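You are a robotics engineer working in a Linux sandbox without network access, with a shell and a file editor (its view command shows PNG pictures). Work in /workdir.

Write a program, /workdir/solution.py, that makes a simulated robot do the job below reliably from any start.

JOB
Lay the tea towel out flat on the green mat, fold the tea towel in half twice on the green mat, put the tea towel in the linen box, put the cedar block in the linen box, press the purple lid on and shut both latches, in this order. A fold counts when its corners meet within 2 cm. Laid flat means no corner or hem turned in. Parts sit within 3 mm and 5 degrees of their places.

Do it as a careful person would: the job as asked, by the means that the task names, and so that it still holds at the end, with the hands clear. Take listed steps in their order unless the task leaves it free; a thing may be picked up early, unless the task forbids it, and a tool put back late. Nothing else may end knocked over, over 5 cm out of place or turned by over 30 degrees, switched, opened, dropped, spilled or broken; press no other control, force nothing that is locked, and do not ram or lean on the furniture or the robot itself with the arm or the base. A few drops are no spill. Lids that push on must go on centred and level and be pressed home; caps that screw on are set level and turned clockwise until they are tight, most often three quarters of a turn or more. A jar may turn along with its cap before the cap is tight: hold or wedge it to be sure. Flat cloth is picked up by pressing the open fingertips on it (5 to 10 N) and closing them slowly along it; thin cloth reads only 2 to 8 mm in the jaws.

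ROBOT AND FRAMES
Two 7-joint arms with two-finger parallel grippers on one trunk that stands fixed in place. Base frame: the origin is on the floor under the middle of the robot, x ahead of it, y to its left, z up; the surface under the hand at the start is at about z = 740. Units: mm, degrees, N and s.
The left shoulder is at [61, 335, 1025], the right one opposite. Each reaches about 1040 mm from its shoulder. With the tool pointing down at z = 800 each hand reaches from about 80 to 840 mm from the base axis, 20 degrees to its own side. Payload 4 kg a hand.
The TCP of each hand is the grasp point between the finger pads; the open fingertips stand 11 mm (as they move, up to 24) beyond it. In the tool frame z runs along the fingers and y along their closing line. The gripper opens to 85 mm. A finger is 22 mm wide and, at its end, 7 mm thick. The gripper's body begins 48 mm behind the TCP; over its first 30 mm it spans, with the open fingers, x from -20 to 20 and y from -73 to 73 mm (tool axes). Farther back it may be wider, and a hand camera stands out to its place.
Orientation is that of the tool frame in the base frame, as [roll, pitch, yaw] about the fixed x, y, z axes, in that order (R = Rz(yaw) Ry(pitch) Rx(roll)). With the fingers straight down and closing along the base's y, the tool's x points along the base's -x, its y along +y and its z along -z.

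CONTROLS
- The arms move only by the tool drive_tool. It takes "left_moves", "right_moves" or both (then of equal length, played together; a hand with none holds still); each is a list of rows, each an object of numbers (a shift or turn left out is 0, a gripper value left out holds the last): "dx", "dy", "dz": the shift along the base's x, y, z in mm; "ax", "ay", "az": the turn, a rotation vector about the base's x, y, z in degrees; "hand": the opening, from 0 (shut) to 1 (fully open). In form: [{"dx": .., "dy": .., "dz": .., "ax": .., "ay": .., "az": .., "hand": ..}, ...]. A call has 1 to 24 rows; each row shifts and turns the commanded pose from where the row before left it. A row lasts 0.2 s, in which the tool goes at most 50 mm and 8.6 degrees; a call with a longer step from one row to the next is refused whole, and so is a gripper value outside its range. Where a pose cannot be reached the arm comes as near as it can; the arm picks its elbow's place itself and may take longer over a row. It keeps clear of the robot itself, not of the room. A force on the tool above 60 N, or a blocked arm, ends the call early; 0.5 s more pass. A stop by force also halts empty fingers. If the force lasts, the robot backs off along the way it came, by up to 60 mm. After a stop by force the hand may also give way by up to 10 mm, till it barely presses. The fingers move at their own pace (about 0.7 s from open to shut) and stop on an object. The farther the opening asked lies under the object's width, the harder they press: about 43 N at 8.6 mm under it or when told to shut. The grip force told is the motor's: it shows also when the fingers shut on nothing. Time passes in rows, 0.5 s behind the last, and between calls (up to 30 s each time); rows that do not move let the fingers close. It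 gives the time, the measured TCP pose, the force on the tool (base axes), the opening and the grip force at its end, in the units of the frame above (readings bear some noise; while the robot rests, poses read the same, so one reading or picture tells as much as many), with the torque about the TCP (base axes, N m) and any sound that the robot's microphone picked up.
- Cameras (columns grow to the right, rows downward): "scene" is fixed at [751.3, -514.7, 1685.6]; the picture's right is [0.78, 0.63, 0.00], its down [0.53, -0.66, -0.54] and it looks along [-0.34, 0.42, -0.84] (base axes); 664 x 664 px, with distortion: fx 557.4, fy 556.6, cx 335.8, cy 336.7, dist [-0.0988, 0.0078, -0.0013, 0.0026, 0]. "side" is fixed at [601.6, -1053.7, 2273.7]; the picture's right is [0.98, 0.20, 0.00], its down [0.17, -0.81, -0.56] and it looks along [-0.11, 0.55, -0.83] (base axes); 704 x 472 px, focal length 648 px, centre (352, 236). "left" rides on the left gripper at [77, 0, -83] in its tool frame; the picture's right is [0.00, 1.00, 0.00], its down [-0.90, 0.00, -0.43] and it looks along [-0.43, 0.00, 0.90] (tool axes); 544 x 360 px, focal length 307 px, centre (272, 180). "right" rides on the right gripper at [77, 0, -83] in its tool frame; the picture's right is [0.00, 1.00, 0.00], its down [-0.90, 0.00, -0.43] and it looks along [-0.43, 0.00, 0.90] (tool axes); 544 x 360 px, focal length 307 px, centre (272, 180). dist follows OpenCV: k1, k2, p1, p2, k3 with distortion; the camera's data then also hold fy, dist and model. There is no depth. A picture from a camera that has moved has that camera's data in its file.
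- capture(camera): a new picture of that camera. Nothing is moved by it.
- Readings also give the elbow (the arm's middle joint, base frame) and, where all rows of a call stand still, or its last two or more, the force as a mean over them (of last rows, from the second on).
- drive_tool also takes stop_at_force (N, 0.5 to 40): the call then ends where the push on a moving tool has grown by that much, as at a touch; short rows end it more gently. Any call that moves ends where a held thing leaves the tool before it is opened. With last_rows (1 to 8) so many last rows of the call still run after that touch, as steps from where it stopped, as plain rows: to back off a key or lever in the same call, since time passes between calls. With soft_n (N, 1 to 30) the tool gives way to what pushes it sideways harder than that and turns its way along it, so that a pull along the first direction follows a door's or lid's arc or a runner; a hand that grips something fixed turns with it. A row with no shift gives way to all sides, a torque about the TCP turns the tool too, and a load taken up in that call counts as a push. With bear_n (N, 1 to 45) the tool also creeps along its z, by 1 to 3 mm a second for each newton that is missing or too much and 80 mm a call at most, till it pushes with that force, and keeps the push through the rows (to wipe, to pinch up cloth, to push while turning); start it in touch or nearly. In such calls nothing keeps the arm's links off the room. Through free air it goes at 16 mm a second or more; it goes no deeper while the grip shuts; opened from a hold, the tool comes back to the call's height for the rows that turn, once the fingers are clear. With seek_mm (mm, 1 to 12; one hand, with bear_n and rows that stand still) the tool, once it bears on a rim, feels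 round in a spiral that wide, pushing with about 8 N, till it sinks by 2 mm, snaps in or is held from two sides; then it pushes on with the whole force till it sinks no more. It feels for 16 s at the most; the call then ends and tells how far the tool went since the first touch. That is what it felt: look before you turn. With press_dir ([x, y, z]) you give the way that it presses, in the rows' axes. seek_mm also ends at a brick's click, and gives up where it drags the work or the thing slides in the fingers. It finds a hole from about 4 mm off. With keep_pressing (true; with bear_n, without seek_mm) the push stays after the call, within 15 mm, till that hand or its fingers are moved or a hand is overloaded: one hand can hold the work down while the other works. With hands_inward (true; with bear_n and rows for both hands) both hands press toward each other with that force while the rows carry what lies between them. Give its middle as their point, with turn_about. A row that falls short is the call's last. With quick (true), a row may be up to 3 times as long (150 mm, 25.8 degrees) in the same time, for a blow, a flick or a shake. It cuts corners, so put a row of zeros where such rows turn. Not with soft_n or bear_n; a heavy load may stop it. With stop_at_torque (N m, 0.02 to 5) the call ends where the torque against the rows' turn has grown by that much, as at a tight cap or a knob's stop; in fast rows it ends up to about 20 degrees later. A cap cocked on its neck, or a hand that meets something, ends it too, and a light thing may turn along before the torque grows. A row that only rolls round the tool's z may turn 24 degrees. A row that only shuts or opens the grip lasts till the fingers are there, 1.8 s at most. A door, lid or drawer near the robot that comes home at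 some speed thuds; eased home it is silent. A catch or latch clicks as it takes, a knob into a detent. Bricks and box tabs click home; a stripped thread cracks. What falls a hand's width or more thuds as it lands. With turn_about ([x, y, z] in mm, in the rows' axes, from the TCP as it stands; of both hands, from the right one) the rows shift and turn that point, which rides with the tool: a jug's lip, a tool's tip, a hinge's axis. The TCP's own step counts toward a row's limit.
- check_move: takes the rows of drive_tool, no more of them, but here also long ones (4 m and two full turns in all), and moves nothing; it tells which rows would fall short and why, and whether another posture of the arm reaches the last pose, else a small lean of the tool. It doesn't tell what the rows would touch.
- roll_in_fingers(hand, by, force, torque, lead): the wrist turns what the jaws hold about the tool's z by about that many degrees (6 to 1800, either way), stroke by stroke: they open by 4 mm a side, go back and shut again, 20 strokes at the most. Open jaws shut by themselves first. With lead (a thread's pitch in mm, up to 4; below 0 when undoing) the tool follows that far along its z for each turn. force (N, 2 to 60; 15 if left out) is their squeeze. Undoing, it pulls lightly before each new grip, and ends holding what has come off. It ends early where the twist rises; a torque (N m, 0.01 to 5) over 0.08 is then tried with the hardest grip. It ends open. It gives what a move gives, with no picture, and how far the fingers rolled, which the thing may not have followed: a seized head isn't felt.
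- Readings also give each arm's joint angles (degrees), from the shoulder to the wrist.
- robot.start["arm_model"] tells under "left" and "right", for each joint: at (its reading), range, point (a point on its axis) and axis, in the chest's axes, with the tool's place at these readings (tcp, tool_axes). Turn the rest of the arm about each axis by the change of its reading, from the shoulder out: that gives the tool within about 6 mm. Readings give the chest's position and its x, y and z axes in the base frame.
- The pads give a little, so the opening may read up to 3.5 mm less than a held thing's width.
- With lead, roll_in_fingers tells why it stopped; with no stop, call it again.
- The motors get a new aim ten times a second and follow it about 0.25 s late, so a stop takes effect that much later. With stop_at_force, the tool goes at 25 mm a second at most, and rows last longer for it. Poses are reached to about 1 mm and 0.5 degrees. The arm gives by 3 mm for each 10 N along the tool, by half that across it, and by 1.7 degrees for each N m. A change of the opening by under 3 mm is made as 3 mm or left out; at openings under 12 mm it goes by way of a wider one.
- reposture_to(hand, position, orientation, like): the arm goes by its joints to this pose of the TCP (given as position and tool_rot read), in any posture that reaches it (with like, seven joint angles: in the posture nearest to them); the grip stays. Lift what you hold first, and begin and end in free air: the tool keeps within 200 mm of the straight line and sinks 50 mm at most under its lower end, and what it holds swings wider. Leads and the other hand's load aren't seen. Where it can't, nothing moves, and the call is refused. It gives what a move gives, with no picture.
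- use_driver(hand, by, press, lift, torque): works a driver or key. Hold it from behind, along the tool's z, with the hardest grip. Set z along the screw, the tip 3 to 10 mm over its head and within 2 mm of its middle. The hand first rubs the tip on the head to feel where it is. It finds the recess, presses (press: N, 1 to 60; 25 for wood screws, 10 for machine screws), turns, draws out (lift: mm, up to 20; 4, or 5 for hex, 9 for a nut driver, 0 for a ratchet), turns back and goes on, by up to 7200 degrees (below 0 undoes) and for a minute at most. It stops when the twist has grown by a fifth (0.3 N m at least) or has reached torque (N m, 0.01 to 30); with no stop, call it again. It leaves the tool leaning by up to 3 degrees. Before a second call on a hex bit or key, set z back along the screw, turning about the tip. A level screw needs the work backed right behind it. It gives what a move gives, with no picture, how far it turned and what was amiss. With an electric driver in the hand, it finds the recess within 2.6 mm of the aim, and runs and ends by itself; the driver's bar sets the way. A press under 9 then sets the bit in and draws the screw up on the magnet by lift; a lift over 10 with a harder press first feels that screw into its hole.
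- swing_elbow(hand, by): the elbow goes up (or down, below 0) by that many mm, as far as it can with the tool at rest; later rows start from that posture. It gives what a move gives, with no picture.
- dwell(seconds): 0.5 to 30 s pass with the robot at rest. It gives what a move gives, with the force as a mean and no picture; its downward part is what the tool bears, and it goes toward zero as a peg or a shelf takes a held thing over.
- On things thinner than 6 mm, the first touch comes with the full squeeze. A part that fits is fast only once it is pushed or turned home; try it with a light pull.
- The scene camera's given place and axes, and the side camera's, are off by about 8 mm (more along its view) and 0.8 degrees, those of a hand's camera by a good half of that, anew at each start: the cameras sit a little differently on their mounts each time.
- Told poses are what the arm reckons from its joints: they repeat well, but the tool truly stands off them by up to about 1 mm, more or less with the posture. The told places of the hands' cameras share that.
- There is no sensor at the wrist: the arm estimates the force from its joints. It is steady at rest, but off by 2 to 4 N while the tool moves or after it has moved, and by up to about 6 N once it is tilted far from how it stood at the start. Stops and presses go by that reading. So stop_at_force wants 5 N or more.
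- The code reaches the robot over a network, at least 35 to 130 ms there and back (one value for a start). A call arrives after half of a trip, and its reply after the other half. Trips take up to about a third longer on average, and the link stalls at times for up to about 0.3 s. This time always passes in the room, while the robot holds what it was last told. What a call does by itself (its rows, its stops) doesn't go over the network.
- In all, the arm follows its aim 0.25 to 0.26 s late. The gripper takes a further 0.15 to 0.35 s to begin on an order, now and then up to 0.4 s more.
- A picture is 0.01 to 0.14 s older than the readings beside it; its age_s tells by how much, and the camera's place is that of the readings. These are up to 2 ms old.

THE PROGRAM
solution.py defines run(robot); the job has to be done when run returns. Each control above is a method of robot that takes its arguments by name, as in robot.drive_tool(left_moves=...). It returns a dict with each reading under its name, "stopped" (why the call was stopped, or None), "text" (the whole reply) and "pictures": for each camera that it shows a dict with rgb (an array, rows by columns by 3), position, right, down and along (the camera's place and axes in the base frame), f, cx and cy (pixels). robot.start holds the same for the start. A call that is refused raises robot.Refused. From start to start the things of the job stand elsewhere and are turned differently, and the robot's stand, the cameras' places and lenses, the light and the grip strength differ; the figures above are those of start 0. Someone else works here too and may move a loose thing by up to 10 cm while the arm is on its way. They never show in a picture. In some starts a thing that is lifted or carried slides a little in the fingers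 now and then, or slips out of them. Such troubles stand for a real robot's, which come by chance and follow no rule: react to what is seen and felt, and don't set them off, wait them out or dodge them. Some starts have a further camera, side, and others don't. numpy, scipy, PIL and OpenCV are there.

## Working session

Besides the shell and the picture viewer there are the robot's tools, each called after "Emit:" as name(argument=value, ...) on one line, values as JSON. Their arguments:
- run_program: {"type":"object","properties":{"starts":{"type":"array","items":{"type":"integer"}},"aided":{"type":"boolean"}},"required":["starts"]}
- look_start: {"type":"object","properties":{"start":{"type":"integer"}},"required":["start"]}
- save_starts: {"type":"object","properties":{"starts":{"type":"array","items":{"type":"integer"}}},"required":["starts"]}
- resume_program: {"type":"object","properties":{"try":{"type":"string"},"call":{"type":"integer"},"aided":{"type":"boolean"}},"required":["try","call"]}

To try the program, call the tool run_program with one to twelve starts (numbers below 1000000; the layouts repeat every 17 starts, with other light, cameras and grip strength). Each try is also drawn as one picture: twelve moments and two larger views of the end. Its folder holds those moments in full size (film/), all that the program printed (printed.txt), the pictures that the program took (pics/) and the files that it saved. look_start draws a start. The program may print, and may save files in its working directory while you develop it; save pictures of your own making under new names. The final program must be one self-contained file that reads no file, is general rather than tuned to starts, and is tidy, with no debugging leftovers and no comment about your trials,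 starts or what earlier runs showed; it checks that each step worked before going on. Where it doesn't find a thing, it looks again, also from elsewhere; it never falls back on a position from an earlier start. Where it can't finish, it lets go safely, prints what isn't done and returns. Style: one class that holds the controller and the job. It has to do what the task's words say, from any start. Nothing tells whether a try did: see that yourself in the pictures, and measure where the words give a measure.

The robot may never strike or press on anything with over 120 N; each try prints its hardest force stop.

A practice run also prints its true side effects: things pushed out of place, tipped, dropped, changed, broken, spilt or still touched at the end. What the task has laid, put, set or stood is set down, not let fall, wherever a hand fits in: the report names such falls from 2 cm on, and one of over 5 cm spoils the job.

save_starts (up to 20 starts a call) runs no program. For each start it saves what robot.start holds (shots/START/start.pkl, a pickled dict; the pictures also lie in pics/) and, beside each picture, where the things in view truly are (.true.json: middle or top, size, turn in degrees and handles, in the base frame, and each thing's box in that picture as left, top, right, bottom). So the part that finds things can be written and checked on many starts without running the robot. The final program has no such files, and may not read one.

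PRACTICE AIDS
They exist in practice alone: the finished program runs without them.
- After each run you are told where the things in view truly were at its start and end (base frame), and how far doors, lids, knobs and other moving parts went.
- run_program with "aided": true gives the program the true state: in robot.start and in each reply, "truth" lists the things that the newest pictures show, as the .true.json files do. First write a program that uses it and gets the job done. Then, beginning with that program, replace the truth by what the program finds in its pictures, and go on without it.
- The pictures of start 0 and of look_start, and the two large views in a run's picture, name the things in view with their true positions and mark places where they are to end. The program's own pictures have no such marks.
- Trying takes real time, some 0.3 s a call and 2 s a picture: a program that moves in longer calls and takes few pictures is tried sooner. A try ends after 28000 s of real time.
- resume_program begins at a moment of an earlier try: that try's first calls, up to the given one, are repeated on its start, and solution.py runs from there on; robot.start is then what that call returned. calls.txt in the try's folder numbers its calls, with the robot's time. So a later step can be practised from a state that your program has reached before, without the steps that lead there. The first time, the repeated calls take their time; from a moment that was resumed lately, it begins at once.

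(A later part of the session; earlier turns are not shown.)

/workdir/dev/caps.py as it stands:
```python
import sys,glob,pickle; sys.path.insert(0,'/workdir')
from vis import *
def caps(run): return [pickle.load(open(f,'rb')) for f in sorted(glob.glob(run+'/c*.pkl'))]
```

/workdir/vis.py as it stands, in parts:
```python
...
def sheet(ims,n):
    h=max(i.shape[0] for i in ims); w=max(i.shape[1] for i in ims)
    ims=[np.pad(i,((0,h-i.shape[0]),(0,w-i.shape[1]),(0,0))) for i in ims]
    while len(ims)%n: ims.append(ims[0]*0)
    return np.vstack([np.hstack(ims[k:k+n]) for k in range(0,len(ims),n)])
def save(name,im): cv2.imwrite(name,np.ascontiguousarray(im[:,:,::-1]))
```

```bash
cd /workdir && cat src/50_towel.py dev/lib9.py dev/devjob.py mk.sh
```

```text
    # ---------------------------------------------------------------- handling cloth

    def plan_pinch(self, hand, place, closing, swing=0.0):
        """The pose at which the fingertips stand on the place and close along the heading `closing`,
        with room in the wrist to turn on by `swing`. It leans only across that line, so both fingers touch."""
        best = None
        for slant in (0, 15, -15, 30, -30, 45, -45):
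            for yaw in (closing + slant + 90, closing + slant - 90):
                winding = self.winding(hand, place, yaw)
                lean = self.least_lean(hand, place + [0, 0, PINCH_HEIGHT + 25], toward(yaw), 26)
                if lean is None or max(abs(winding), abs(winding + swing)) > 160:
                    continue
                cost = abs(slant) + norm(lean) + 0.05 * max(abs(winding), abs(winding + swing))
                if best is None or cost < best[0]:
                    fingers = tool_axes(yaw, lean)[:, 2]
                    edge = np.r_[unit(lean) * 6, 0.19 * norm(lean)]
                    best = cost, self.aim(hand, place - fingers * PINCH_HEIGHT + edge, yaw, lean)

    def above(self, hand, pose, height):
        """A pose over the given one, drawn in toward the shoulder as far as the reach asks."""
        over = shifted(pose, dz=height)
        way = toward(self.bearing(hand, pose)) * (-10 if norm(pose[:2] - self.shoulder[hand][:2]) > 400 else 10)
        for _ in range(15):
            if not self.reaches(hand, over[:3], over[4:]):
                over[:2] += way
        return over

    def pinch(self, poses, width=PINCH_WIDTH, force=7):
        """Presses the open fingertips on the cloth and shuts them slowly along it."""
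        self.move({hand: shifted(pose, dz=8) for hand, pose in poses.items()}, opening=width, step=25)
        rows = [{}] * 5 + [{'dx': 0.02, 'hand': float(w / 85)} for w in np.linspace(width, 0, 8)[1:]] + [{'hand': 0}]
        self.drive({hand: rows for hand in poses}, bear_n=force, press_dir=[0, 0, -1])

    def holds_cloth(self, hand):
        return self.opening(hand) > 0.7

    def smooth_out(self, hands, width=PINCH_WIDTH + 8, force=4):
        """Sets pinched cloth down and opens the fingers along it, which draws the pinch flat again."""
        self.drive({hand: [{}] * 3 for hand in hands}, bear_n=force, press_dir=[0, 0, -1])
        rows = [{'dx': 0.02, 'hand': float(w / 85)} for w in np.linspace(0, width, 7)[1:]] + [{}]
        self.drive({hand: rows for hand in hands})
        self.lift(hands, 70, step=25)

    def span(self):
        return norm(self.pose('left')[:2] - self.pose('right')[:2])

    def draw_taut(self):
        """Moves the hands apart till the cloth between them pulls; returns the span, or None if it never does."""
        stopped_at = None
        while all(map(self.holds_cloth, SIDE)) and self.span() < LONGEST_SPAN:
            way = unit(self.pose('left')[:2] - self.pose('right')[:2]) * min(60, (LONGEST_SPAN + 4 - self.span()) / 2)
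            self.move({hand: shifted(self.pose(hand), *(side * way)) for hand, side in SIDE.items()}, step=4, stop_at_force=5)
            self.trace('taut')
            if self.now['stopped']:
                if stopped_at is not None and self.span() < stopped_at + 14:
                    return self.span() if all(map(self.holds_cloth, SIDE)) else None
                stopped_at = self.span()
        return None

    def pair_poses(self, yaws, span, x, y, z):
        """Poses of both hands in a line along the mat, with their middle at x, y and the fingertips at z over it."""
        poses = {}
        for hand, side in SIDE.items():
            place = self.on_mat(x, y + side * span / 2, z + PINCH_HEIGHT)
            poses[hand] = self.aim(hand, place, yaws[hand])
            poses[hand][3] = yaws[hand]
        return poses

    def move_pair(self, yaws, span, y, course, **options):
        stations = [self.pair_poses(yaws, span, x, y, z) for x, z in course]
        return self.move({hand: [station[hand] for station in stations] for hand in SIDE}, **options)

    def lay_by_two(self, tips, towel):
        """Takes the towel by two tips, draws it taut in the air and lays it on the mat by dragging."""
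        line = tips['left']['place'] - tips['right']['place']
        poses, yaws = {}, {}
        for hand, side in SIDE.items():
            tip = tips[hand]
            slant = wrap(heading(tip['inward']) - heading(-side * line))
            swing = wrap(self.mat[2] + 90 - heading(line)) + np.clip(slant, -50, 50) - slant
            poses[hand] = self.plan_pinch(hand, self.pinch_place(tip), heading(tip['inward']), swing)
            if poses[hand] is None:
                return
            yaws[hand] = poses[hand][3] + swing
        trail = 1 if (towel['middle'] - tips['left']['place']) @ [line[1], -line[0]] > 0 else -1
        self.travel({hand: [self.level(hand), self.above(hand, pose, 130)] for hand, pose in poses.items()}, opening=PINCH_WIDTH)
        self.pinch(poses)
        self.trace('pinched')
        self.move({hand: self.above(hand, self.pose(hand), 50) for hand in SIDE}, settle=2)
        self.trace('lifted')
        holding = [hand for hand in SIDE if self.holds_cloth(hand)]
        if len(holding) < 2:
            self.move({hand: shifted(poses[hand], dz=5) for hand in holding} or {'left': self.pose('left')})
            self.grip(SIDE, PINCH_WIDTH)
            self.move({hand: self.above(hand, self.pose(hand), 90) for hand in SIDE})
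            return
        span = self.span()
        self.move({hand: [self.above(hand, self.pose(hand), 100), pose]
                   for hand, pose in self.pair_poses(yaws, min(span, 400) - 6, 30, 10, 330).items()})
        span = self.draw_taut() or self.span()
        self.say('span', span, 'trail', trail)
        self.peek('taut')
        span -= 8
        if span > 365:
            self.move_pair(yaws, span, 12, [(-180, 240), (-180, 195), (-60, 110), (80, 40), (135, 20), (140, 4)], step=35)
        elif trail > 0:
            self.move_pair(yaws, span, 0, [(230, 270), (220, 215), (90, 120), (-40, 45), (-100, 20), (-105, 4)], step=35)
        else:
            self.move_pair(yaws, span, 0, [(-185, 270), (-180, 215), (-70, 120), (60, 45), (115, 20), (120, 4)], step=35)
        self.smooth_out(SIDE)

    def level(self, hand):
        """The pose that the hand has, lifted to a height at which it clears all that is on the table."""
        pose = self.pose(hand)
        return self.above(hand, pose, max(0.0, TABLE_Z + 150 - pose[2]))

    def pinch_place(self, tip):
        xy = tip['place'] + tip['inward'] * PINCH_DEPTH
        over_mat = np.all(np.abs(self.mat_coordinates(xy)) < self.mat_size / 2)
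        return np.r_[xy, (MAT_Z if over_mat else TABLE_Z) + 2]

    def lay_by_one(self, tip):
        """Lifts the towel by one tip till it hangs free and drags it down across the mat."""
        place = self.pinch_place(tip)
        hand = 'left' if self.mat_coordinates(place)[1] > -20 else 'right'
        side, other = SIDE[hand], 'right' if hand == 'left' else 'left'
        swing = wrap(self.mat[2] - side * 55 - heading(tip['inward']))
        pose = self.plan_pinch(hand, place, heading(tip['inward']), swing)
        if pose is None:
            return
        self.travel({hand: [self.level(hand), self.above(hand, pose, 130)], other: self.rest_pose(other)}, opening=PINCH_WIDTH)
        self.pinch({hand: pose})
        self.trace('pinched')
        self.move({hand: self.above(hand, self.pose(hand), 110)}, settle=1)
        self.trace('lifted')
        if self.holds_cloth(hand):
            course = [(230, -60, 470), (220, -70, 410), (110, -50, 330), (0, 50, 170), (-90, 150, 40), (-105, 170, 20), (-108, 173, 4)]
            way = [self.aim(hand, self.on_mat(x, side * y, z + PINCH_HEIGHT), 0) for x, y, z in course]
            for station in way:
                station[3] = pose[3] + swing
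            self.move({hand: way}, step=35)
            self.smooth_out([hand])

    def look_at_mat(self):
        self.travel({'left': [self.level('left'), self.view_pose('left', self.on_mat(0, 0), 450, 180)],
                     'right': [self.level('right'), self.rest_pose('right')]}, opening=0)
        return self.see_towel(self.shoot('left'), self.mat[:2] + [30, 0], (220, 270), MAT_Z + 2)

    def spot_towel(self, pictures):
        xy = self.grid(self.mat[:2] + [150, 0], (350, 450), 2)
        votes = np.zeros(xy.shape[:2], np.float32)
        for picture in pictures:
            tone, seen = self.sample(picture, xy, TABLE_Z + 20)
            linen = cv2.blur((self.shows('linen', tone) & seen).astype(np.float32), (25, 25))
            votes += (self.shows('stripe', tone) & seen) * (linen > 0.15)
        votes = cv2.GaussianBlur(votes, (0, 0), 30)
        return xy[np.unravel_index(votes.argmax(), votes.shape)] if votes.max() > 0.01 else None

    def look_at_heap(self, place):
        hand = 'left' if place[1] > self.mat[1] - 30 else 'right'
        other = 'right' if hand == 'left' else 'left'
        for height, tilt in ((300, 0), (300, -10), (260, -15)):
            pose = self.view_pose(hand, np.r_[place, TABLE_Z], height, self.bearing(hand, place) * 0.5 + 180, tilt)
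            if self.reaches(hand, pose[:3], pose[4:]):
                break
        self.travel({hand: [self.level(hand), pose], other: [self.level(other), self.rest_pose(other)]}, opening=0)
        return self.see_towel(self.shoot(hand), place, (200, 230), TABLE_Z + 2)

    def choose_pair(self, towel):
        best = None
        for left in towel['tips']:
            for right in towel['tips']:
                line = left['place'] - right['place']
                if norm(line) < 225 or abs(wrap(heading(line) - 90)) > 55:
                    continue
                score = left['score'] * right['score'] * np.interp(norm(line), (225, 300, 355, 385, 410), (0.6, 0.7, 1, 1, 0.65))
                if best is None or score > best[0]:
                    best = score, dict(left=left, right=right)
        return best[1] if best and best[0] > 0.25 else None

ST={'white': {'scene': [0.036, 0.035, 4.627], 'right': [0.005, 0.028, 5.103], 'left': [0.021, 0.023, 4.918], 'side': [-0.086, 0.038, 4.585]}, 'mount_error': {'left': [4.967, 3.402, -4.354, 0.185, -0.129, -0.054], 'right': [3.332, -0.45, 2.471, -0.346, 0.607, 0.267]}, 'mat': [440.76, 30.33, -0.13], 'mat_size': [317.4, 449.46]}
def C(s): return np.array(s.truth['tea towel']['own_corners'])[:, :2]
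def taut(s, force=4):
    way = unit(s.pose('left')[:2] - s.pose('right')[:2]) * 40
    s.move({hand: shifted(s.pose(hand), *(side * way)) for hand, side in SIDE.items()}, step=4, stop_at_force=force)
    s.trace('taut')
def pairat(s, yaws, head, span, x, y, z):
    out = {}
    for h, side in SIDE.items():
        q = np.array([x, y]) + side * span / 2 * toward(head)
        out[h] = s.aim(h, s.on_mat(*q, z + 24), yaws[h]); out[h][3] = yaws[h]
    return out
def course(s, yaws, head, span, pts, **o):
    st = [pairat(s, yaws, head, span, *p) for p in pts]
    return s.move({h: [q[h] for q in st] for h in SIDE}, **o)
def press(s, hands, force=7):
    t = s.now['time_s']
    s.drive({h: [{}] * 7 for h in hands}, bear_n=force, press_dir=[0, 0, -1]); s.trace('down %.1f' % (s.now['time_s'] - t), hands)
def ext(w): return np.interp(w, (0, 20, 36, 44, 60, 85), (24.1, 23.9, 22.8, 21.8, 19, 11))
def pinch(s, poses, width, force=7):
    s.move({hand: shifted(pose, dz=6) for hand, pose in poses.items()}, opening=width, step=25)
    press(s, poses, force); t = s.now['time_s']
    ws = [width] + list(np.arange(width - 6, 12, -6)) + [0]
    rows = [{'dx': 0.3 * (-1) ** k, 'dz': float(ext(b) - ext(a)), 'hand': float(b / 85)} for k, (a, b) in enumerate(zip(ws, ws[1:]))] + [{}] * 3
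    s.drive({hand: rows for hand in poses})
    s.trace('pinched %.1f' % (s.now['time_s'] - t), poses)
def sweep(s, h, edge, inward, width, step=2.5, force=8, gap=4, share=1.0, shove=0):
    tilt = lambda w: math.degrees(math.asin(step / (max(w, 14) + 7)))
    base = s.plan_pinch(h, np.r_[edge + inward * (width / 2 - gap - shove), MAT_Z + 2], heading(inward))
    def at(w, d=shove):
        p = base.copy(); p[4:] += inward * tilt(w)
        p[:2] += inward * (d + (width - w) / 2 * share - 22 * math.sin(math.radians(tilt(w))))
        p[2] = MAT_Z + ext(w) + step / 2
        return p
    s.travel({h: [s.level(h), s.above(h, at(width, 0), 100), shifted(at(width, 0), dz=6)]}, opening=width)
    press(s, [h], force); t = s.now['time_s']
    ws = [width] + list(np.arange(width - 8, 12, -8)) + [0]
    pre = [s.row(at(width, 0), at(width, shove / 3))] * 3 if shove else []
    s.drive({h: pre + [dict(s.row(at(a), at(b)), hand=float(b / 85)) for a, b in zip(ws, ws[1:])] + [{}] * 3})
    s.trace('swept %.1f' % (s.now['time_s'] - t), [h])
def tip_pose(s, h, tip, yaw, lean, w):
    p = np.r_[np.asarray(tip, float) - ext(w) * tool_axes(yaw, lean)[:, 2], yaw, lean]; return p
def tilt_pinch(s, h, edge, inward, yaw, width=44, shove=12, tilt=15, force=6, start=2):
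    z = MAT_Z + 3
    def at(d, t, w, dz=0): return tip_pose(s, h, np.r_[edge + inward * (start + d), z + dz], yaw, -inward * t, w)
    s.travel({h: [s.level(h), s.above(h, at(0, -3, width), 100), at(0, -3, width, 6)]}, opening=width)
    press(s, [h], force); t = s.now['time_s']
    ws = list(np.arange(width - 6, 12, -6)) + [0]
    seq = [(shove * k / 3, -3, width) for k in range(4)] + [(shove, -3 + (tilt + 3) * k / 3, width) for k in (1, 2, 3)] + [(shove + 0.3 * (-1) ** k, tilt, w) for k, w in enumerate(ws)]
    rows = [dict(s.row(at(*a), at(*b)), hand=float(b[2] / 85)) for a, b in zip(seq, seq[1:])]
    s.drive({h: rows[:6]}); s.trace('tilted', [h]); s.shoot(h)
    s.drive({h: rows[6:] + [{}] * 3})
    s.trace('tiltpinched %.1f' % (s.now['time_s'] - t), [h])
    s.move({h: at(shove, 0, 0, 12)}, step=6)
def fold1(s, off, end=8):
    c = C(s); poses = {}; yaws = {}
    for h, a, b, o in (('left', 3, 2, 0), ('right', 0, 1, 3)):
        e1 = unit(c[b] - c[a]); e2 = np.array([e1[1], -e1[0]]); e2 *= np.sign(e2 @ (c[o] - c[a]))
        poses[h] = s.plan_pinch(h, np.r_[(c[a] + c[b]) / 2 + e2 * 13 - e1 * off, 745], heading(e1)); yaws[h] = poses[h][3]
    s.travel({'left': [s.level('left'), s.above('left', poses['left'], 130)]}, opening=44)
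    s.travel({'right': [s.level('right'), s.above('right', poses['right'], 130)]}, opening=44)
    pinch(s, poses, 44)
    course(s, yaws, 0, s.span(), [(0, 20, 60), (0, 50, 190), (0, 150, 215)], step=30)
    taut(s); span = s.span() - 4
    course(s, yaws, 0, span, [(0, 110, 185), (0, 25, 120), (0, -65, 45), (0, -100, end)], step=25)
    s.grip(SIDE, 20)
    s.move({h: [shifted(s.pose(h), 0, -6, 10), shifted(s.pose(h), 0, -15, 60)] for h in SIDE}, step=15)
    s.travel({'right': [s.level('right'), s.rest_pose('right')]})
    s.look_at_mat()

import time, pickle
class Dev(Job):
    def __init__(s, robot):
        s.logf = open('log.txt', 'w', buffering=1); s.t0 = time.time(); s.n = 0; s.truth = {}
        for t in robot.start.get('truth') or []: s.truth[t['name'] + ('_top' if 'top' in t else '')] = t
        if 'arm_model' not in robot.start:
            robot.start['arm_model'] = {h: {'point': [0, [61, 335 * k, 0]]} for h, k in SIDE.items()}
        super().__init__(robot)
    def restore(s, st):
        s.white = {k: np.array(v) for k, v in st['white'].items()}; s.mount_error = {k: np.array(v) for k, v in st['mount_error'].items()}
        s.mat = np.array(st['mat']); s.mat_size = np.array(st['mat_size'])
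    def say(s, *a):
        f = lambda x: np.round(x, 1).tolist() if isinstance(x, (np.ndarray, float)) else x
        print(f"[{s.now['time_s']:.0f}s {time.time()-s.t0:.0f}r]", *map(f, a), file=s.logf)
    def trace(s, tag, hands=('left', 'right')):
        L = s.now
        s.say(tag, *[f"{h[0].upper()} {np.round(s.pose(h)).astype(int).tolist()} z={L[h+'_position'][2]} F={L[h+'_ft_force']} w={L[h+'_gripper_width']} g={L[h+'_gripper_force']:.0f}".replace(', ', ',') for h in hands], (L['stopped'] or '')[8:40])
    def drive(s, rows, **o):
        ok = super().drive(rows, **o)
        t = s.now['text'].split('time_s')[0].strip()
        if (t or not ok) and 'as much as was asked' not in (s.now['stopped'] or ''): s.say('NOTE', (t or s.now['stopped'])[:260].replace('\n', ' | '))
        for k in s.now:
            if 'sound' in k or 'heard' in k or 'micro' in k: s.say('SOUND', k, s.now[k])
        return ok
    def move(s, ways, *a, **o):
        ok = super().move(ways, *a, **o)
        if not ok and not s.now['stopped']:
            for h, w in ways.items():
                e = s.pose(h) - np.atleast_2d(w)[-1]
                if norm(e[:3]) > 10 or norm(e[3:]) > 5: s.say('SHORT', h, np.atleast_2d(w)[-1], 'err', e, [int(v) for v in s.now[h + '_joint angles']])
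        return ok
    def shoot(s, cam, tag=''):
        rep = s.robot.capture(camera=cam); p = rep['pictures'][cam]
        for t in rep.get('truth') or []: s.truth[t['name'] + ('_top' if 'top' in t else '')] = t
        s.n += 1
        tag = tag or sys._getframe(1).f_code.co_name
        t = [t for t in rep.get('truth') or [] if t['name'] == 'tea towel']
        s.say('cap', s.n, cam, tag, *([str(np.array(t[0]['own_corners'], int).tolist()).replace(' ', ''), t[0]['lies_open'], t[0]['top_z']] if t and tag != 'calibrate' else []))
        q = s.develop(cam, p)
        pickle.dump(dict(p, truth=rep.get('truth'), tag=tag, cam=cam, last={k: v for k, v in s.now.items() if k not in ('pictures', 'text', 'truth')},
                         white=s.white, mount_error=s.mount_error, mat=s.mat, mat_size=s.mat_size, box=getattr(s, 'box', None)), open(f'c{s.n:03d}.pkl', 'wb'))
        return q
    def peek(s, tag): s.shoot('scene', tag)
import sys
#!/bin/sh
cd /workdir; cat src/[0-8]*.py dev/devjob.py dev/$1.py > solution.py; python3 -m py_compile solution.py; date
```

View /workdir/v/a.png

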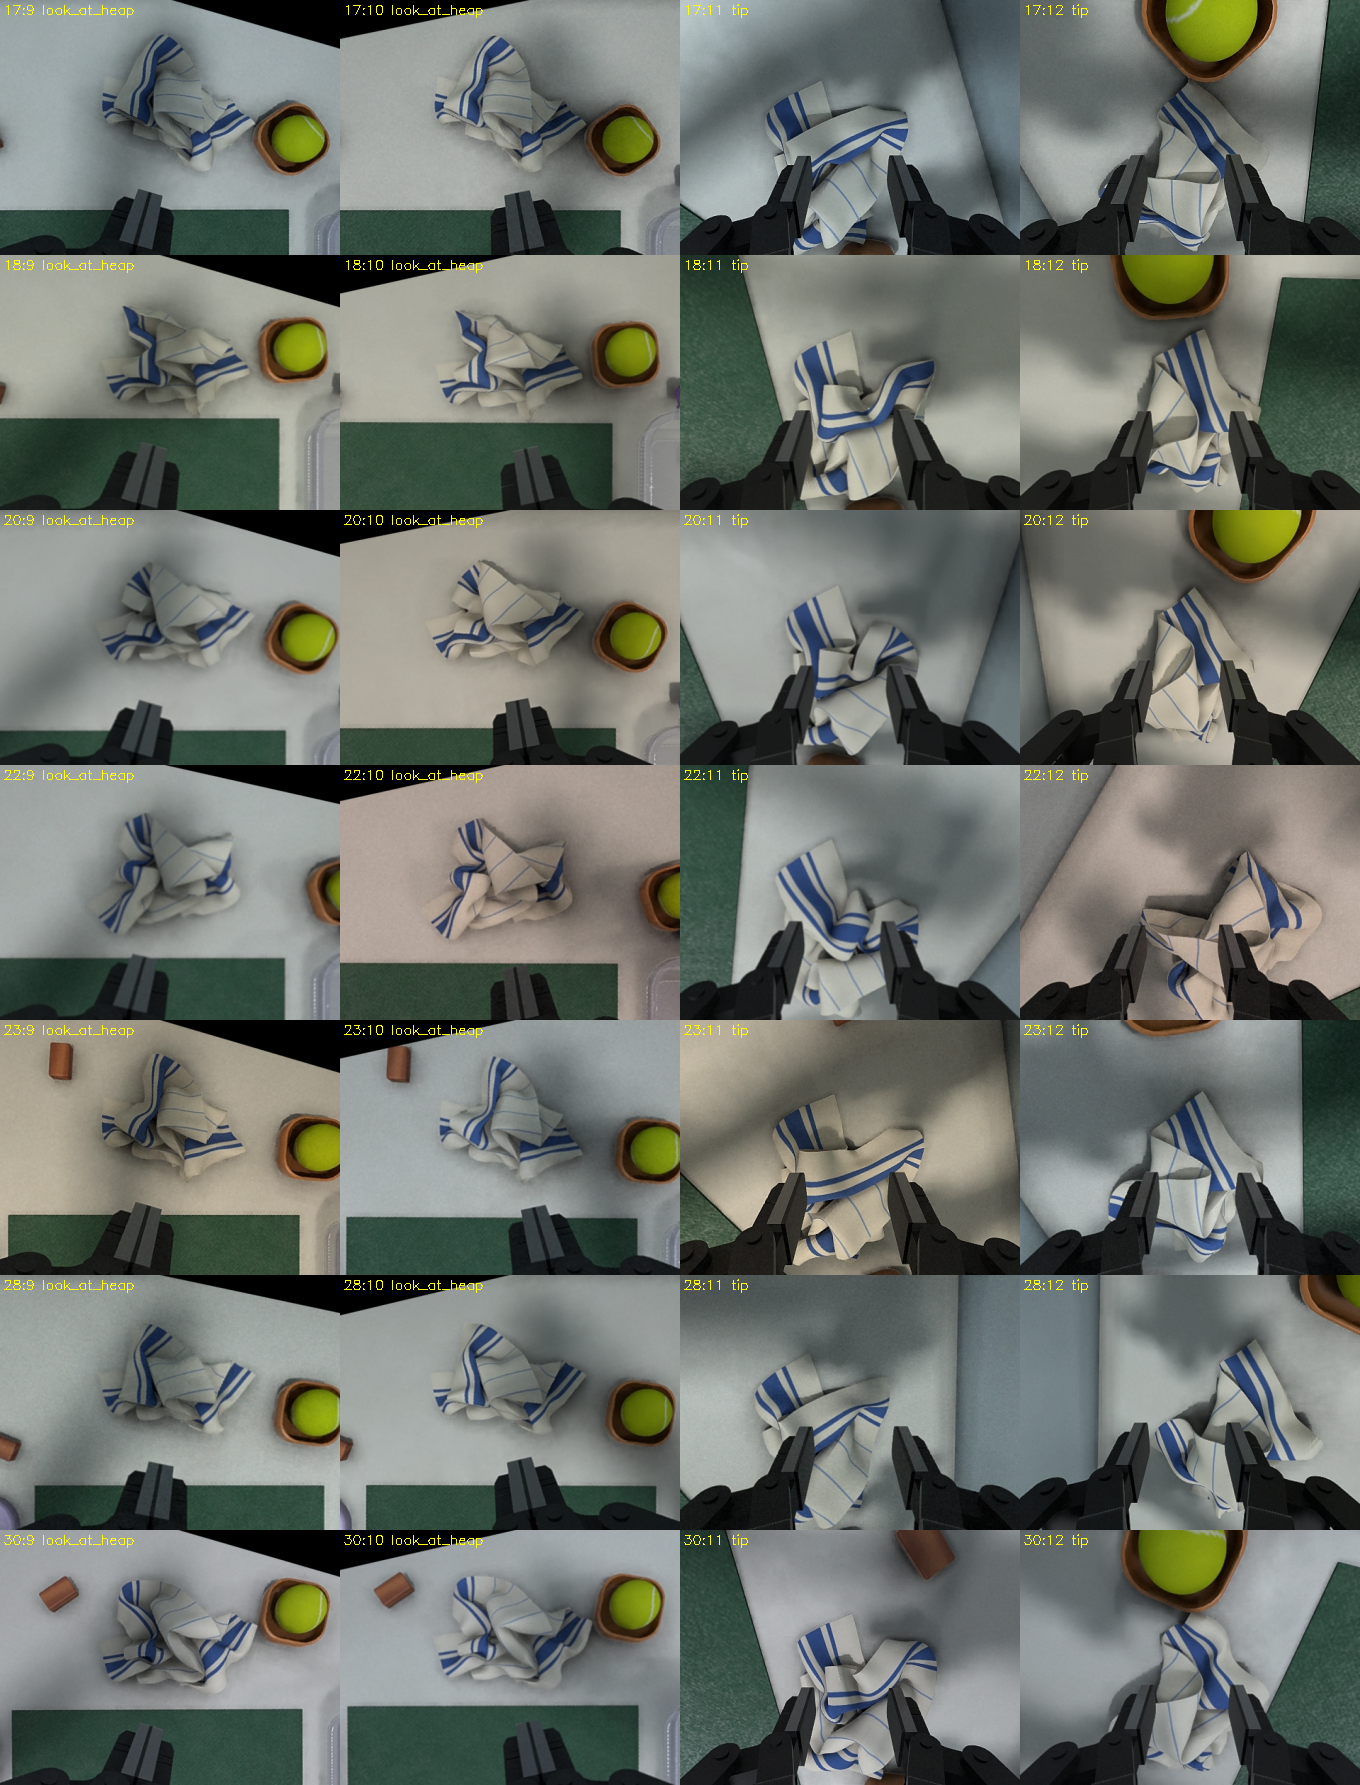

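```bash
cd /workdir && cat dev/sh.py dev/off.py dev/e27.py | head -120; python3 dev/sh.py 032 lid,box,block 272 8
```

```text
import sys; sys.path.insert(0,'/workdir/dev')
from off import *
# usage: sh.py RUN tags|cams|all size ncols [numbers]   (square crops round the mat; look_at_* shown from above)
run,cam=sys.argv[1],sys.argv[2].split(','); size=int(sys.argv[3]); n=int(sys.argv[4]); only=[int(v) for v in sys.argv[5].split(',')] if len(sys.argv)>5 else None
ims=[]
for r in sorted(glob.glob(f'runs/{run}*'),key=lambda r:int(r.split('start')[1])):
    s=int(r.split('start')[1]); j=job(s); row=[]
    for i,c in enumerate(caps(r)):
        if only and i+1 not in only: continue
        if c['tag']!='calibrate' and (c['cam'] in cam or c['tag'] in cam or 'all' in cam):
            p=dev(j,c); H=size*3//4
            if c['tag'].startswith('look_at') and j.mat is not None:
                mid=j.mat[:2]+[15,0] if c['tag']!='look_at_heap' else j.on_plane(p,[[272,140]],740)[0]
                xy=j.grid(mid,(195,260)); im=draw(j,p,None,745,tr(c,'tea towel'),xy) if 0 else None
                uv=j.project(p,np.dstack([xy,np.full(xy.shape[:2],745)])).reshape(xy.shape).astype(np.float32)
                im=cv2.remap(p['rgb'],uv,None,cv2.INTER_LINEAR)[::-1,::-1]
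            elif c['cam'] in ('scene','side'):
                u,v=project(c,[[j.mat[0],j.mat[1]-(250 if c["tag"] in ("over","in","box") else 0),830]])[0].astype(int); a=np.pad(c['rgb'],((200,200),(200,200),(0,0)))
                im=a[v+200-120:v+200+120,u+200-160:u+200+160]
            else: im=c['rgb'][:,32:512]
            im=cv2.resize(im,(size,H),interpolation=cv2.INTER_AREA if im.shape[1]>size else cv2.INTER_CUBIC)
            im=np.clip(im*(170/np.percentile(im,90)),0,255).astype(np.uint8)
            cv2.putText(im,f"{s}:{i+1} {c['tag']}",(3,14),0,.45,(255,255,0),1); row.append(im)
    if row: ims+=row+([row[0]*0]*(-len(row)%n) if len(row)>1 else [])
save('v/a.png',sheet(ims,n))
import sys,glob,pickle,types; sys.path.insert(0,'/workdir'); sys.path.insert(0,'/workdir/dev')
from vis import *
from caps import caps
src=''.join(open(f).read() for f in sorted(glob.glob('/workdir/src/*.py')))
ns={}; exec(compile(src,'sol','exec'),ns); globals().update({k:v for k,v in ns.items() if not k.startswith('__')})
def job(start=0):
    r=types.SimpleNamespace(start=pickle.load(open(f'/workdir/shots/{start%17}/start.pkl','rb')))
    return Job(r)
def dev(j,c):
    j.now=c['last']
    for k in ('white','mount_error','mat','mat_size'):
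        if c.get(k) is not None and len(c[k]): setattr(j,k,dict(c[k]) if isinstance(c[k],dict) else c[k])
    return j.develop(c['cam'],c)
def tr(c,name,top=False):
    for t in c.get('truth') or []:
        if t['name']==name and ('top' in t)==top: return t
def draw(j,p,t,z,truth=None,xy=None,label=''):
    xy=t['xy'] if t else xy
    uv=j.project(p,np.dstack([xy,np.full(xy.shape[:2],z)])).reshape(xy.shape).astype(np.float32)
    im=cv2.remap(p['rgb'],uv,None,cv2.INTER_LINEAR)
    o=xy[0,0]
    P=lambda q:(int(round(q[1]-o[1])),int(round(q[0]-o[0])))
    if t:
        for q,h in zip(t['outline'],t['hidden']): im[P(q)[::-1]]=(255,0,255) if h else (255,140,0)
        for k in t['tips']:
            if k['score']>.15:
                cv2.line(im,P(k['place']),P(k['place']+k['inward']*20),(255,0,0),1)
                cv2.putText(im,f"{k['score']:.1f}",P(k['place']-k['inward']*14+[4,-10]),0,.4,(255,255,0),1)
    if truth:
        for i,q in enumerate(truth['own_corners']):
            cv2.circle(im,P(q),3,(0,255,255),1); cv2.putText(im,str(i),P(np.add(q[:2],[-3,3])),0,.4,(0,200,255),1)
    cv2.putText(im,label,(3,14),0,.5,(255,255,0),1)
    return im
ST={'white': {'scene': [0.036, 0.035, 4.627], 'right': [0.005, 0.028, 5.103], 'left': [0.021, 0.023, 4.918], 'side': [-0.086, 0.038, 4.585]}, 'mount_error': {'left': [4.967, 3.402, -4.354, 0.185, -0.129, -0.054], 'right': [3.332, -0.45, 2.471, -0.346, 0.607, 0.267]}, 'mat': [440.76, 30.33, -0.13], 'mat_size': [317.4, 449.46]}
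def C(s): return np.array(s.truth['tea towel']['own_corners'])[:, :2]
def taut(s, force=4):
    way = unit(s.pose('left')[:2] - s.pose('right')[:2]) * 40
    s.move({hand: shifted(s.pose(hand), *(side * way)) for hand, side in SIDE.items()}, step=4, stop_at_force=force)
    s.trace('taut')
def pairat(s, yaws, head, span, x, y, z):
    out = {}
    for h, side in SIDE.items():
        q = np.array([x, y]) + side * span / 2 * toward(head)
        out[h] = s.aim(h, s.on_mat(*q, z + 24), yaws[h]); out[h][3] = yaws[h]
    return out
def course(s, yaws, head, span, pts, **o):
    st = [pairat(s, yaws, head, span, *p) for p in pts]
    return s.move({h: [q[h] for q in st] for h in SIDE}, **o)
def press(s, hands, force=7):
    t = s.now['time_s']
    s.drive({h: [{}] * 7 for h in hands}, bear_n=force, press_dir=[0, 0, -1]); s.trace('down %.1f' % (s.now['time_s'] - t), hands)
def ext(w): return np.interp(w, (0, 20, 36, 44, 60, 85), (24.1, 23.9, 22.8, 21.8, 19, 11))
def pinch(s, poses, width, force=7):
    s.move({hand: shifted(pose, dz=6) for hand, pose in poses.items()}, opening=width, step=25)
    press(s, poses, force); t = s.now['time_s']
    ws = [width] + list(np.arange(width - 6, 12, -6)) + [0]
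    rows = [{'dx': 0.3 * (-1) ** k, 'dz': float(ext(b) - ext(a)), 'hand': float(b / 85)} for k, (a, b) in enumerate(zip(ws, ws[1:]))] + [{}] * 3
    s.drive({hand: rows for hand in poses})
    s.trace('pinched %.1f' % (s.now['time_s'] - t), poses)
def sweep(s, h, edge, inward, width, step=2.5, force=8, gap=4, share=1.0, shove=0):
    tilt = lambda w: math.degrees(math.asin(step / (max(w, 14) + 7)))
    base = s.plan_pinch(h, np.r_[edge + inward * (width / 2 - gap - shove), MAT_Z + 2], heading(inward))
    def at(w, d=shove):
        p = base.copy(); p[4:] += inward * tilt(w)
        p[:2] += inward * (d + (width - w) / 2 * share - 22 * math.sin(math.radians(tilt(w))))
        p[2] = MAT_Z + ext(w) + step / 2
        return p
    s.travel({h: [s.level(h), s.above(h, at(width, 0), 100), shifted(at(width, 0), dz=6)]}, opening=width)
    press(s, [h], force); t = s.now['time_s']
    ws = [width] + list(np.arange(width - 8, 12, -8)) + [0]
    pre = [s.row(at(width, 0), at(width, shove / 3))] * 3 if shove else []
    s.drive({h: pre + [dict(s.row(at(a), at(b)), hand=float(b / 85)) for a, b in zip(ws, ws[1:])] + [{}] * 3})
    s.trace('swept %.1f' % (s.now['time_s'] - t), [h])
def tip_pose(s, h, tip, yaw, lean, w):
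    p = np.r_[np.asarray(tip, float) - ext(w) * tool_axes(yaw, lean)[:, 2], yaw, lean]; return p
def tilt_pinch(s, h, edge, inward, yaw, width=44, shove=12, tilt=15, force=6, start=2):
    z = MAT_Z + 3
    def at(d, t, w, dz=0): return tip_pose(s, h, np.r_[edge + inward * (start + d), z + dz], yaw, -inward * t, w)
    s.travel({h: [s.level(h), s.above(h, at(0, -3, width), 100), at(0, -3, width, 6)]}, opening=width)
    press(s, [h], force); t = s.now['time_s']
    ws = list(np.arange(width - 6, 12, -6)) + [0]
    seq = [(shove * k / 3, -3, width) for k in range(4)] + [(shove, -3 + (tilt + 3) * k / 3, width) for k in (1, 2, 3)] + [(shove + 0.3 * (-1) ** k, tilt, w) for k, w in enumerate(ws)]
    rows = [dict(s.row(at(*a), at(*b)), hand=float(b[2] / 85)) for a, b in zip(seq, seq[1:])]
    s.drive({h: rows[:6]}); s.trace('tilted', [h]); s.shoot(h)
    s.drive({h: rows[6:] + [{}] * 3})
    s.trace('tiltpinched %.1f' % (s.now['time_s'] - t), [h])
    s.move({h: at(shove, 0, 0, 12)}, step=6)
def fold1(s, off, end=8):
    c = C(s); poses = {}; yaws = {}
    for h, a, b, o in (('left', 3, 2, 0), ('right', 0, 1, 3)):
        e1 = unit(c[b] - c[a]); e2 = np.array([e1[1], -e1[0]]); e2 *= np.sign(e2 @ (c[o] - c[a]))
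        poses[h] = s.plan_pinch(h, np.r_[(c[a] + c[b]) / 2 + e2 * 13 - e1 * off, 745], heading(e1)); yaws[h] = poses[h][3]
    s.travel({'left': [s.level('left'), s.above('left', poses['left'], 130)]}, opening=44)
    s.travel({'right': [s.level('right'), s.above('right', poses['right'], 130)]}, opening=44)
    pinch(s, poses, 44)
```

View /workdir/v/a.png

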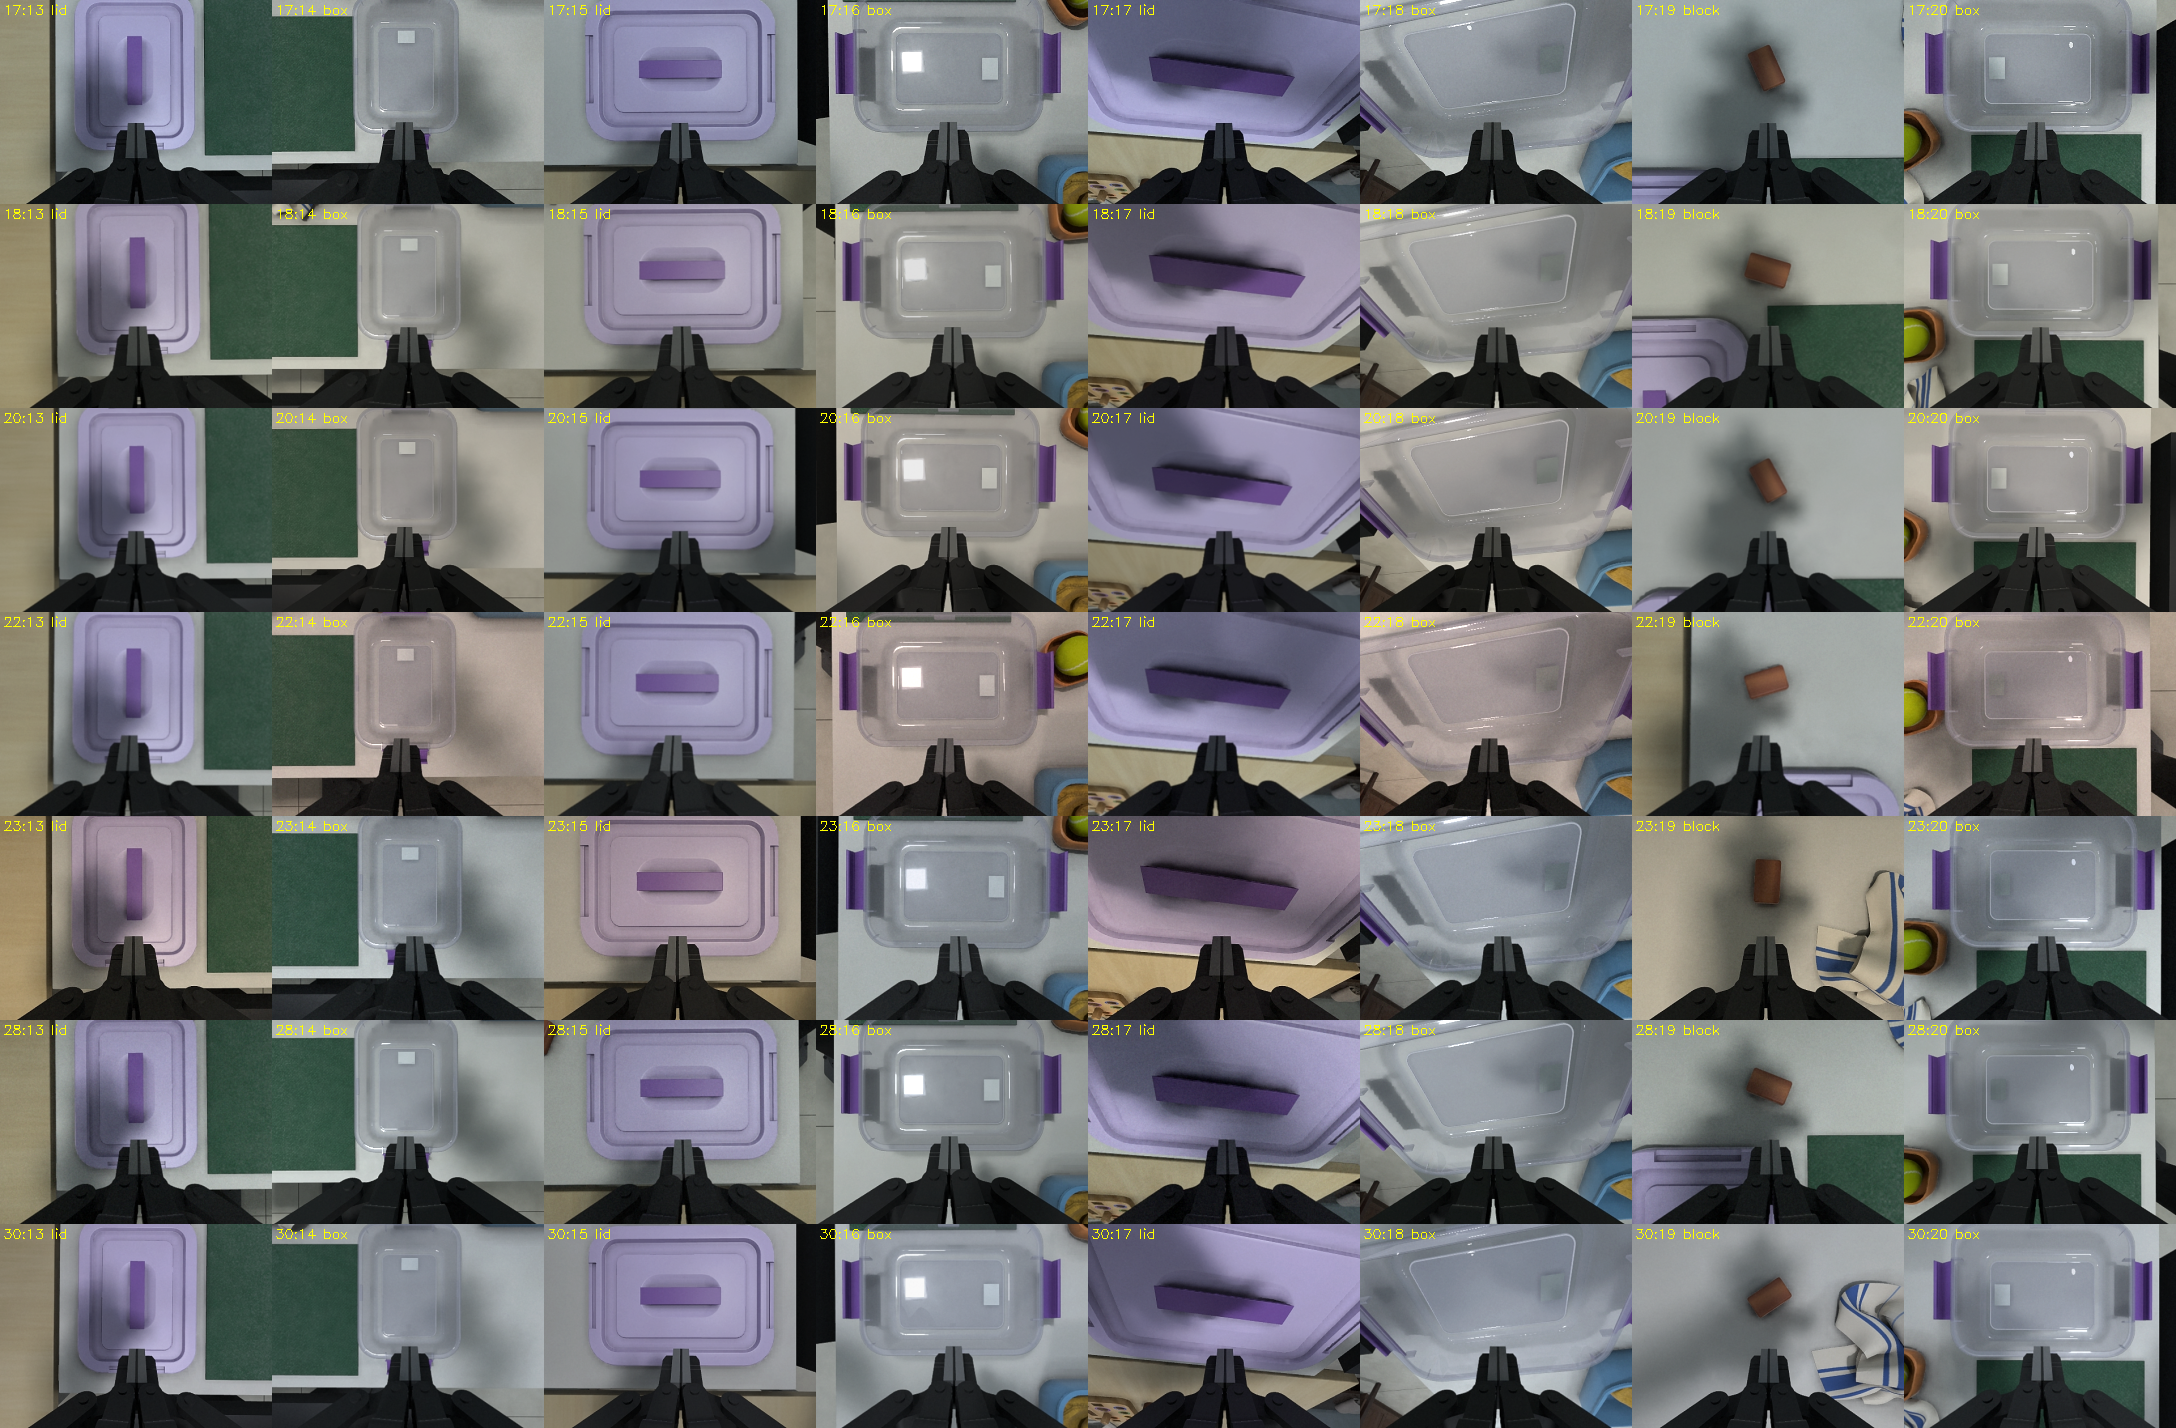

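```bash
cd /workdir && cat dev/e31.py | tail -40; python3 - <<'E'
import sys; sys.path.insert(0,'dev')
from off import *
cs=caps('runs/032_start17')
seen=set()
for c in cs[12:]:
    for t in c['truth']:
        k=(t['name'],'top' in t)
        if k not in seen and any(w in t['name'] for w in ('lid','box','latch','block','cedar')): seen.add(k); print({a:b for a,b in t.items() if a!='box'})
ims=[cv2.resize(cs[i]['rgb'],None,fx=1.6,fy=1.6,interpolation=cv2.INTER_CUBIC) for i in (14,15,17,19)]
save('v/a.png',sheet(ims,2))
E
```

```text
def run(robot):
    s = Dev(robot)
    try:
        s.find_mat(); s.calibrate(); T = s.truth
        m = np.array(T['tea towel']['centre'][:2])
        for hand in SIDE:
            other = 'right' if hand == 'left' else 'left'
            s.travel({hand: s.view_pose(hand, np.r_[m, TABLE_Z], 420, s.bearing(hand, m) * 0.5 + 180), other: s.rest_pose(other)}, opening=0); s.shoot(hand, 'look_at_heap')
        c = np.array(T['tea towel']['own_corners'])[:, :2]
        P = {h: s.aim(h, np.r_[c[k] + unit(m - c[k]) * 25, 880], heading(c[k] - m) + 180) for h, k in (('left', 0), ('right', 2))}
        s.travel(P, opening=44); s.shoot('left', 'tip'); s.shoot('right', 'tip')
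        s.travel({'left': s.view_pose('left', s.on_mat(0, 358), 330, 180), 'right': s.view_pose('right', s.on_mat(35, -348), 420, -180)}, opening=0)
        s.shoot('left', 'lid'); s.shoot('right', 'box')
        s.travel({'left': s.view_pose('left', s.on_mat(0, 358), 280, 90), 'right': s.view_pose('right', s.on_mat(35, -348), 330, -90)}, opening=0)
        s.shoot('left', 'lid'); s.shoot('right', 'box')
        s.travel({'left': s.view_pose('left', s.on_mat(0, 358), 130, 100, 50), 'right': s.view_pose('right', s.on_mat(35, -348), 200, -100, 45)}, opening=0)
        s.shoot('left', 'lid'); s.shoot('right', 'box')
        b = np.array(T['cedar block']['centre'])
        s.travel({'left': s.view_pose('left', b, 220, 180), 'right': s.view_pose('right', s.on_mat(35, -348), 330, -270)}, opening=0)
        s.shoot('left', 'block'); s.shoot('right', 'box')
    except Exception:
        import traceback; s.say(traceback.format_exc())
{'name': 'linen box', 'top': [425.0, -368.0, 744.0], 'size': [232.0, 170.0], 'yaw': -180.0}
{'name': 'cedar block', 'centre': [664.0, 218.0, 749.0], 'size': [50.0, 30.0, 18.0], 'yaw': -156.0, 'tilt': 0, 'foot_top_z': [740.0, 758.0]}
{'name': 'linen box lid', 'centre': [390.0, 338.0, 749.0], 'size': [290.0, 220.0, 19.0], 'yaw': -180.0, 'tilt': 0, 'foot_top_z': [740.0, 759.0]}
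{'name': 'linen box right latch', 'centre': [262.0, -368.0, 784.0], 'handles': [[256.0, -368.0, 779.0]], 'moves': 'turns', 'axis': [0.0, -1.0, 0.0], 'pivot': [277.0, -368.0, 790.0], 'now': 118.0, 'shut_open': [0.0, 120.0]}
{'name': 'linen box', 'centre': [425.0, -368.0, 775.0], 'size': [282.0, 212.0, 70.0], 'yaw': -180.0, 'tilt': 0, 'foot_top_z': [740.0, 810.0]}
{'name': 'linen box left latch', 'centre': [589.0, -368.0, 784.0], 'handles': [[594.0, -368.0, 779.0]], 'moves': 'turns', 'axis': [0.0, 1.0, 0.0], 'pivot': [573.0, -368.0, 790.0], 'now': 118.0, 'shut_open': [0.0, 120.0]}
```

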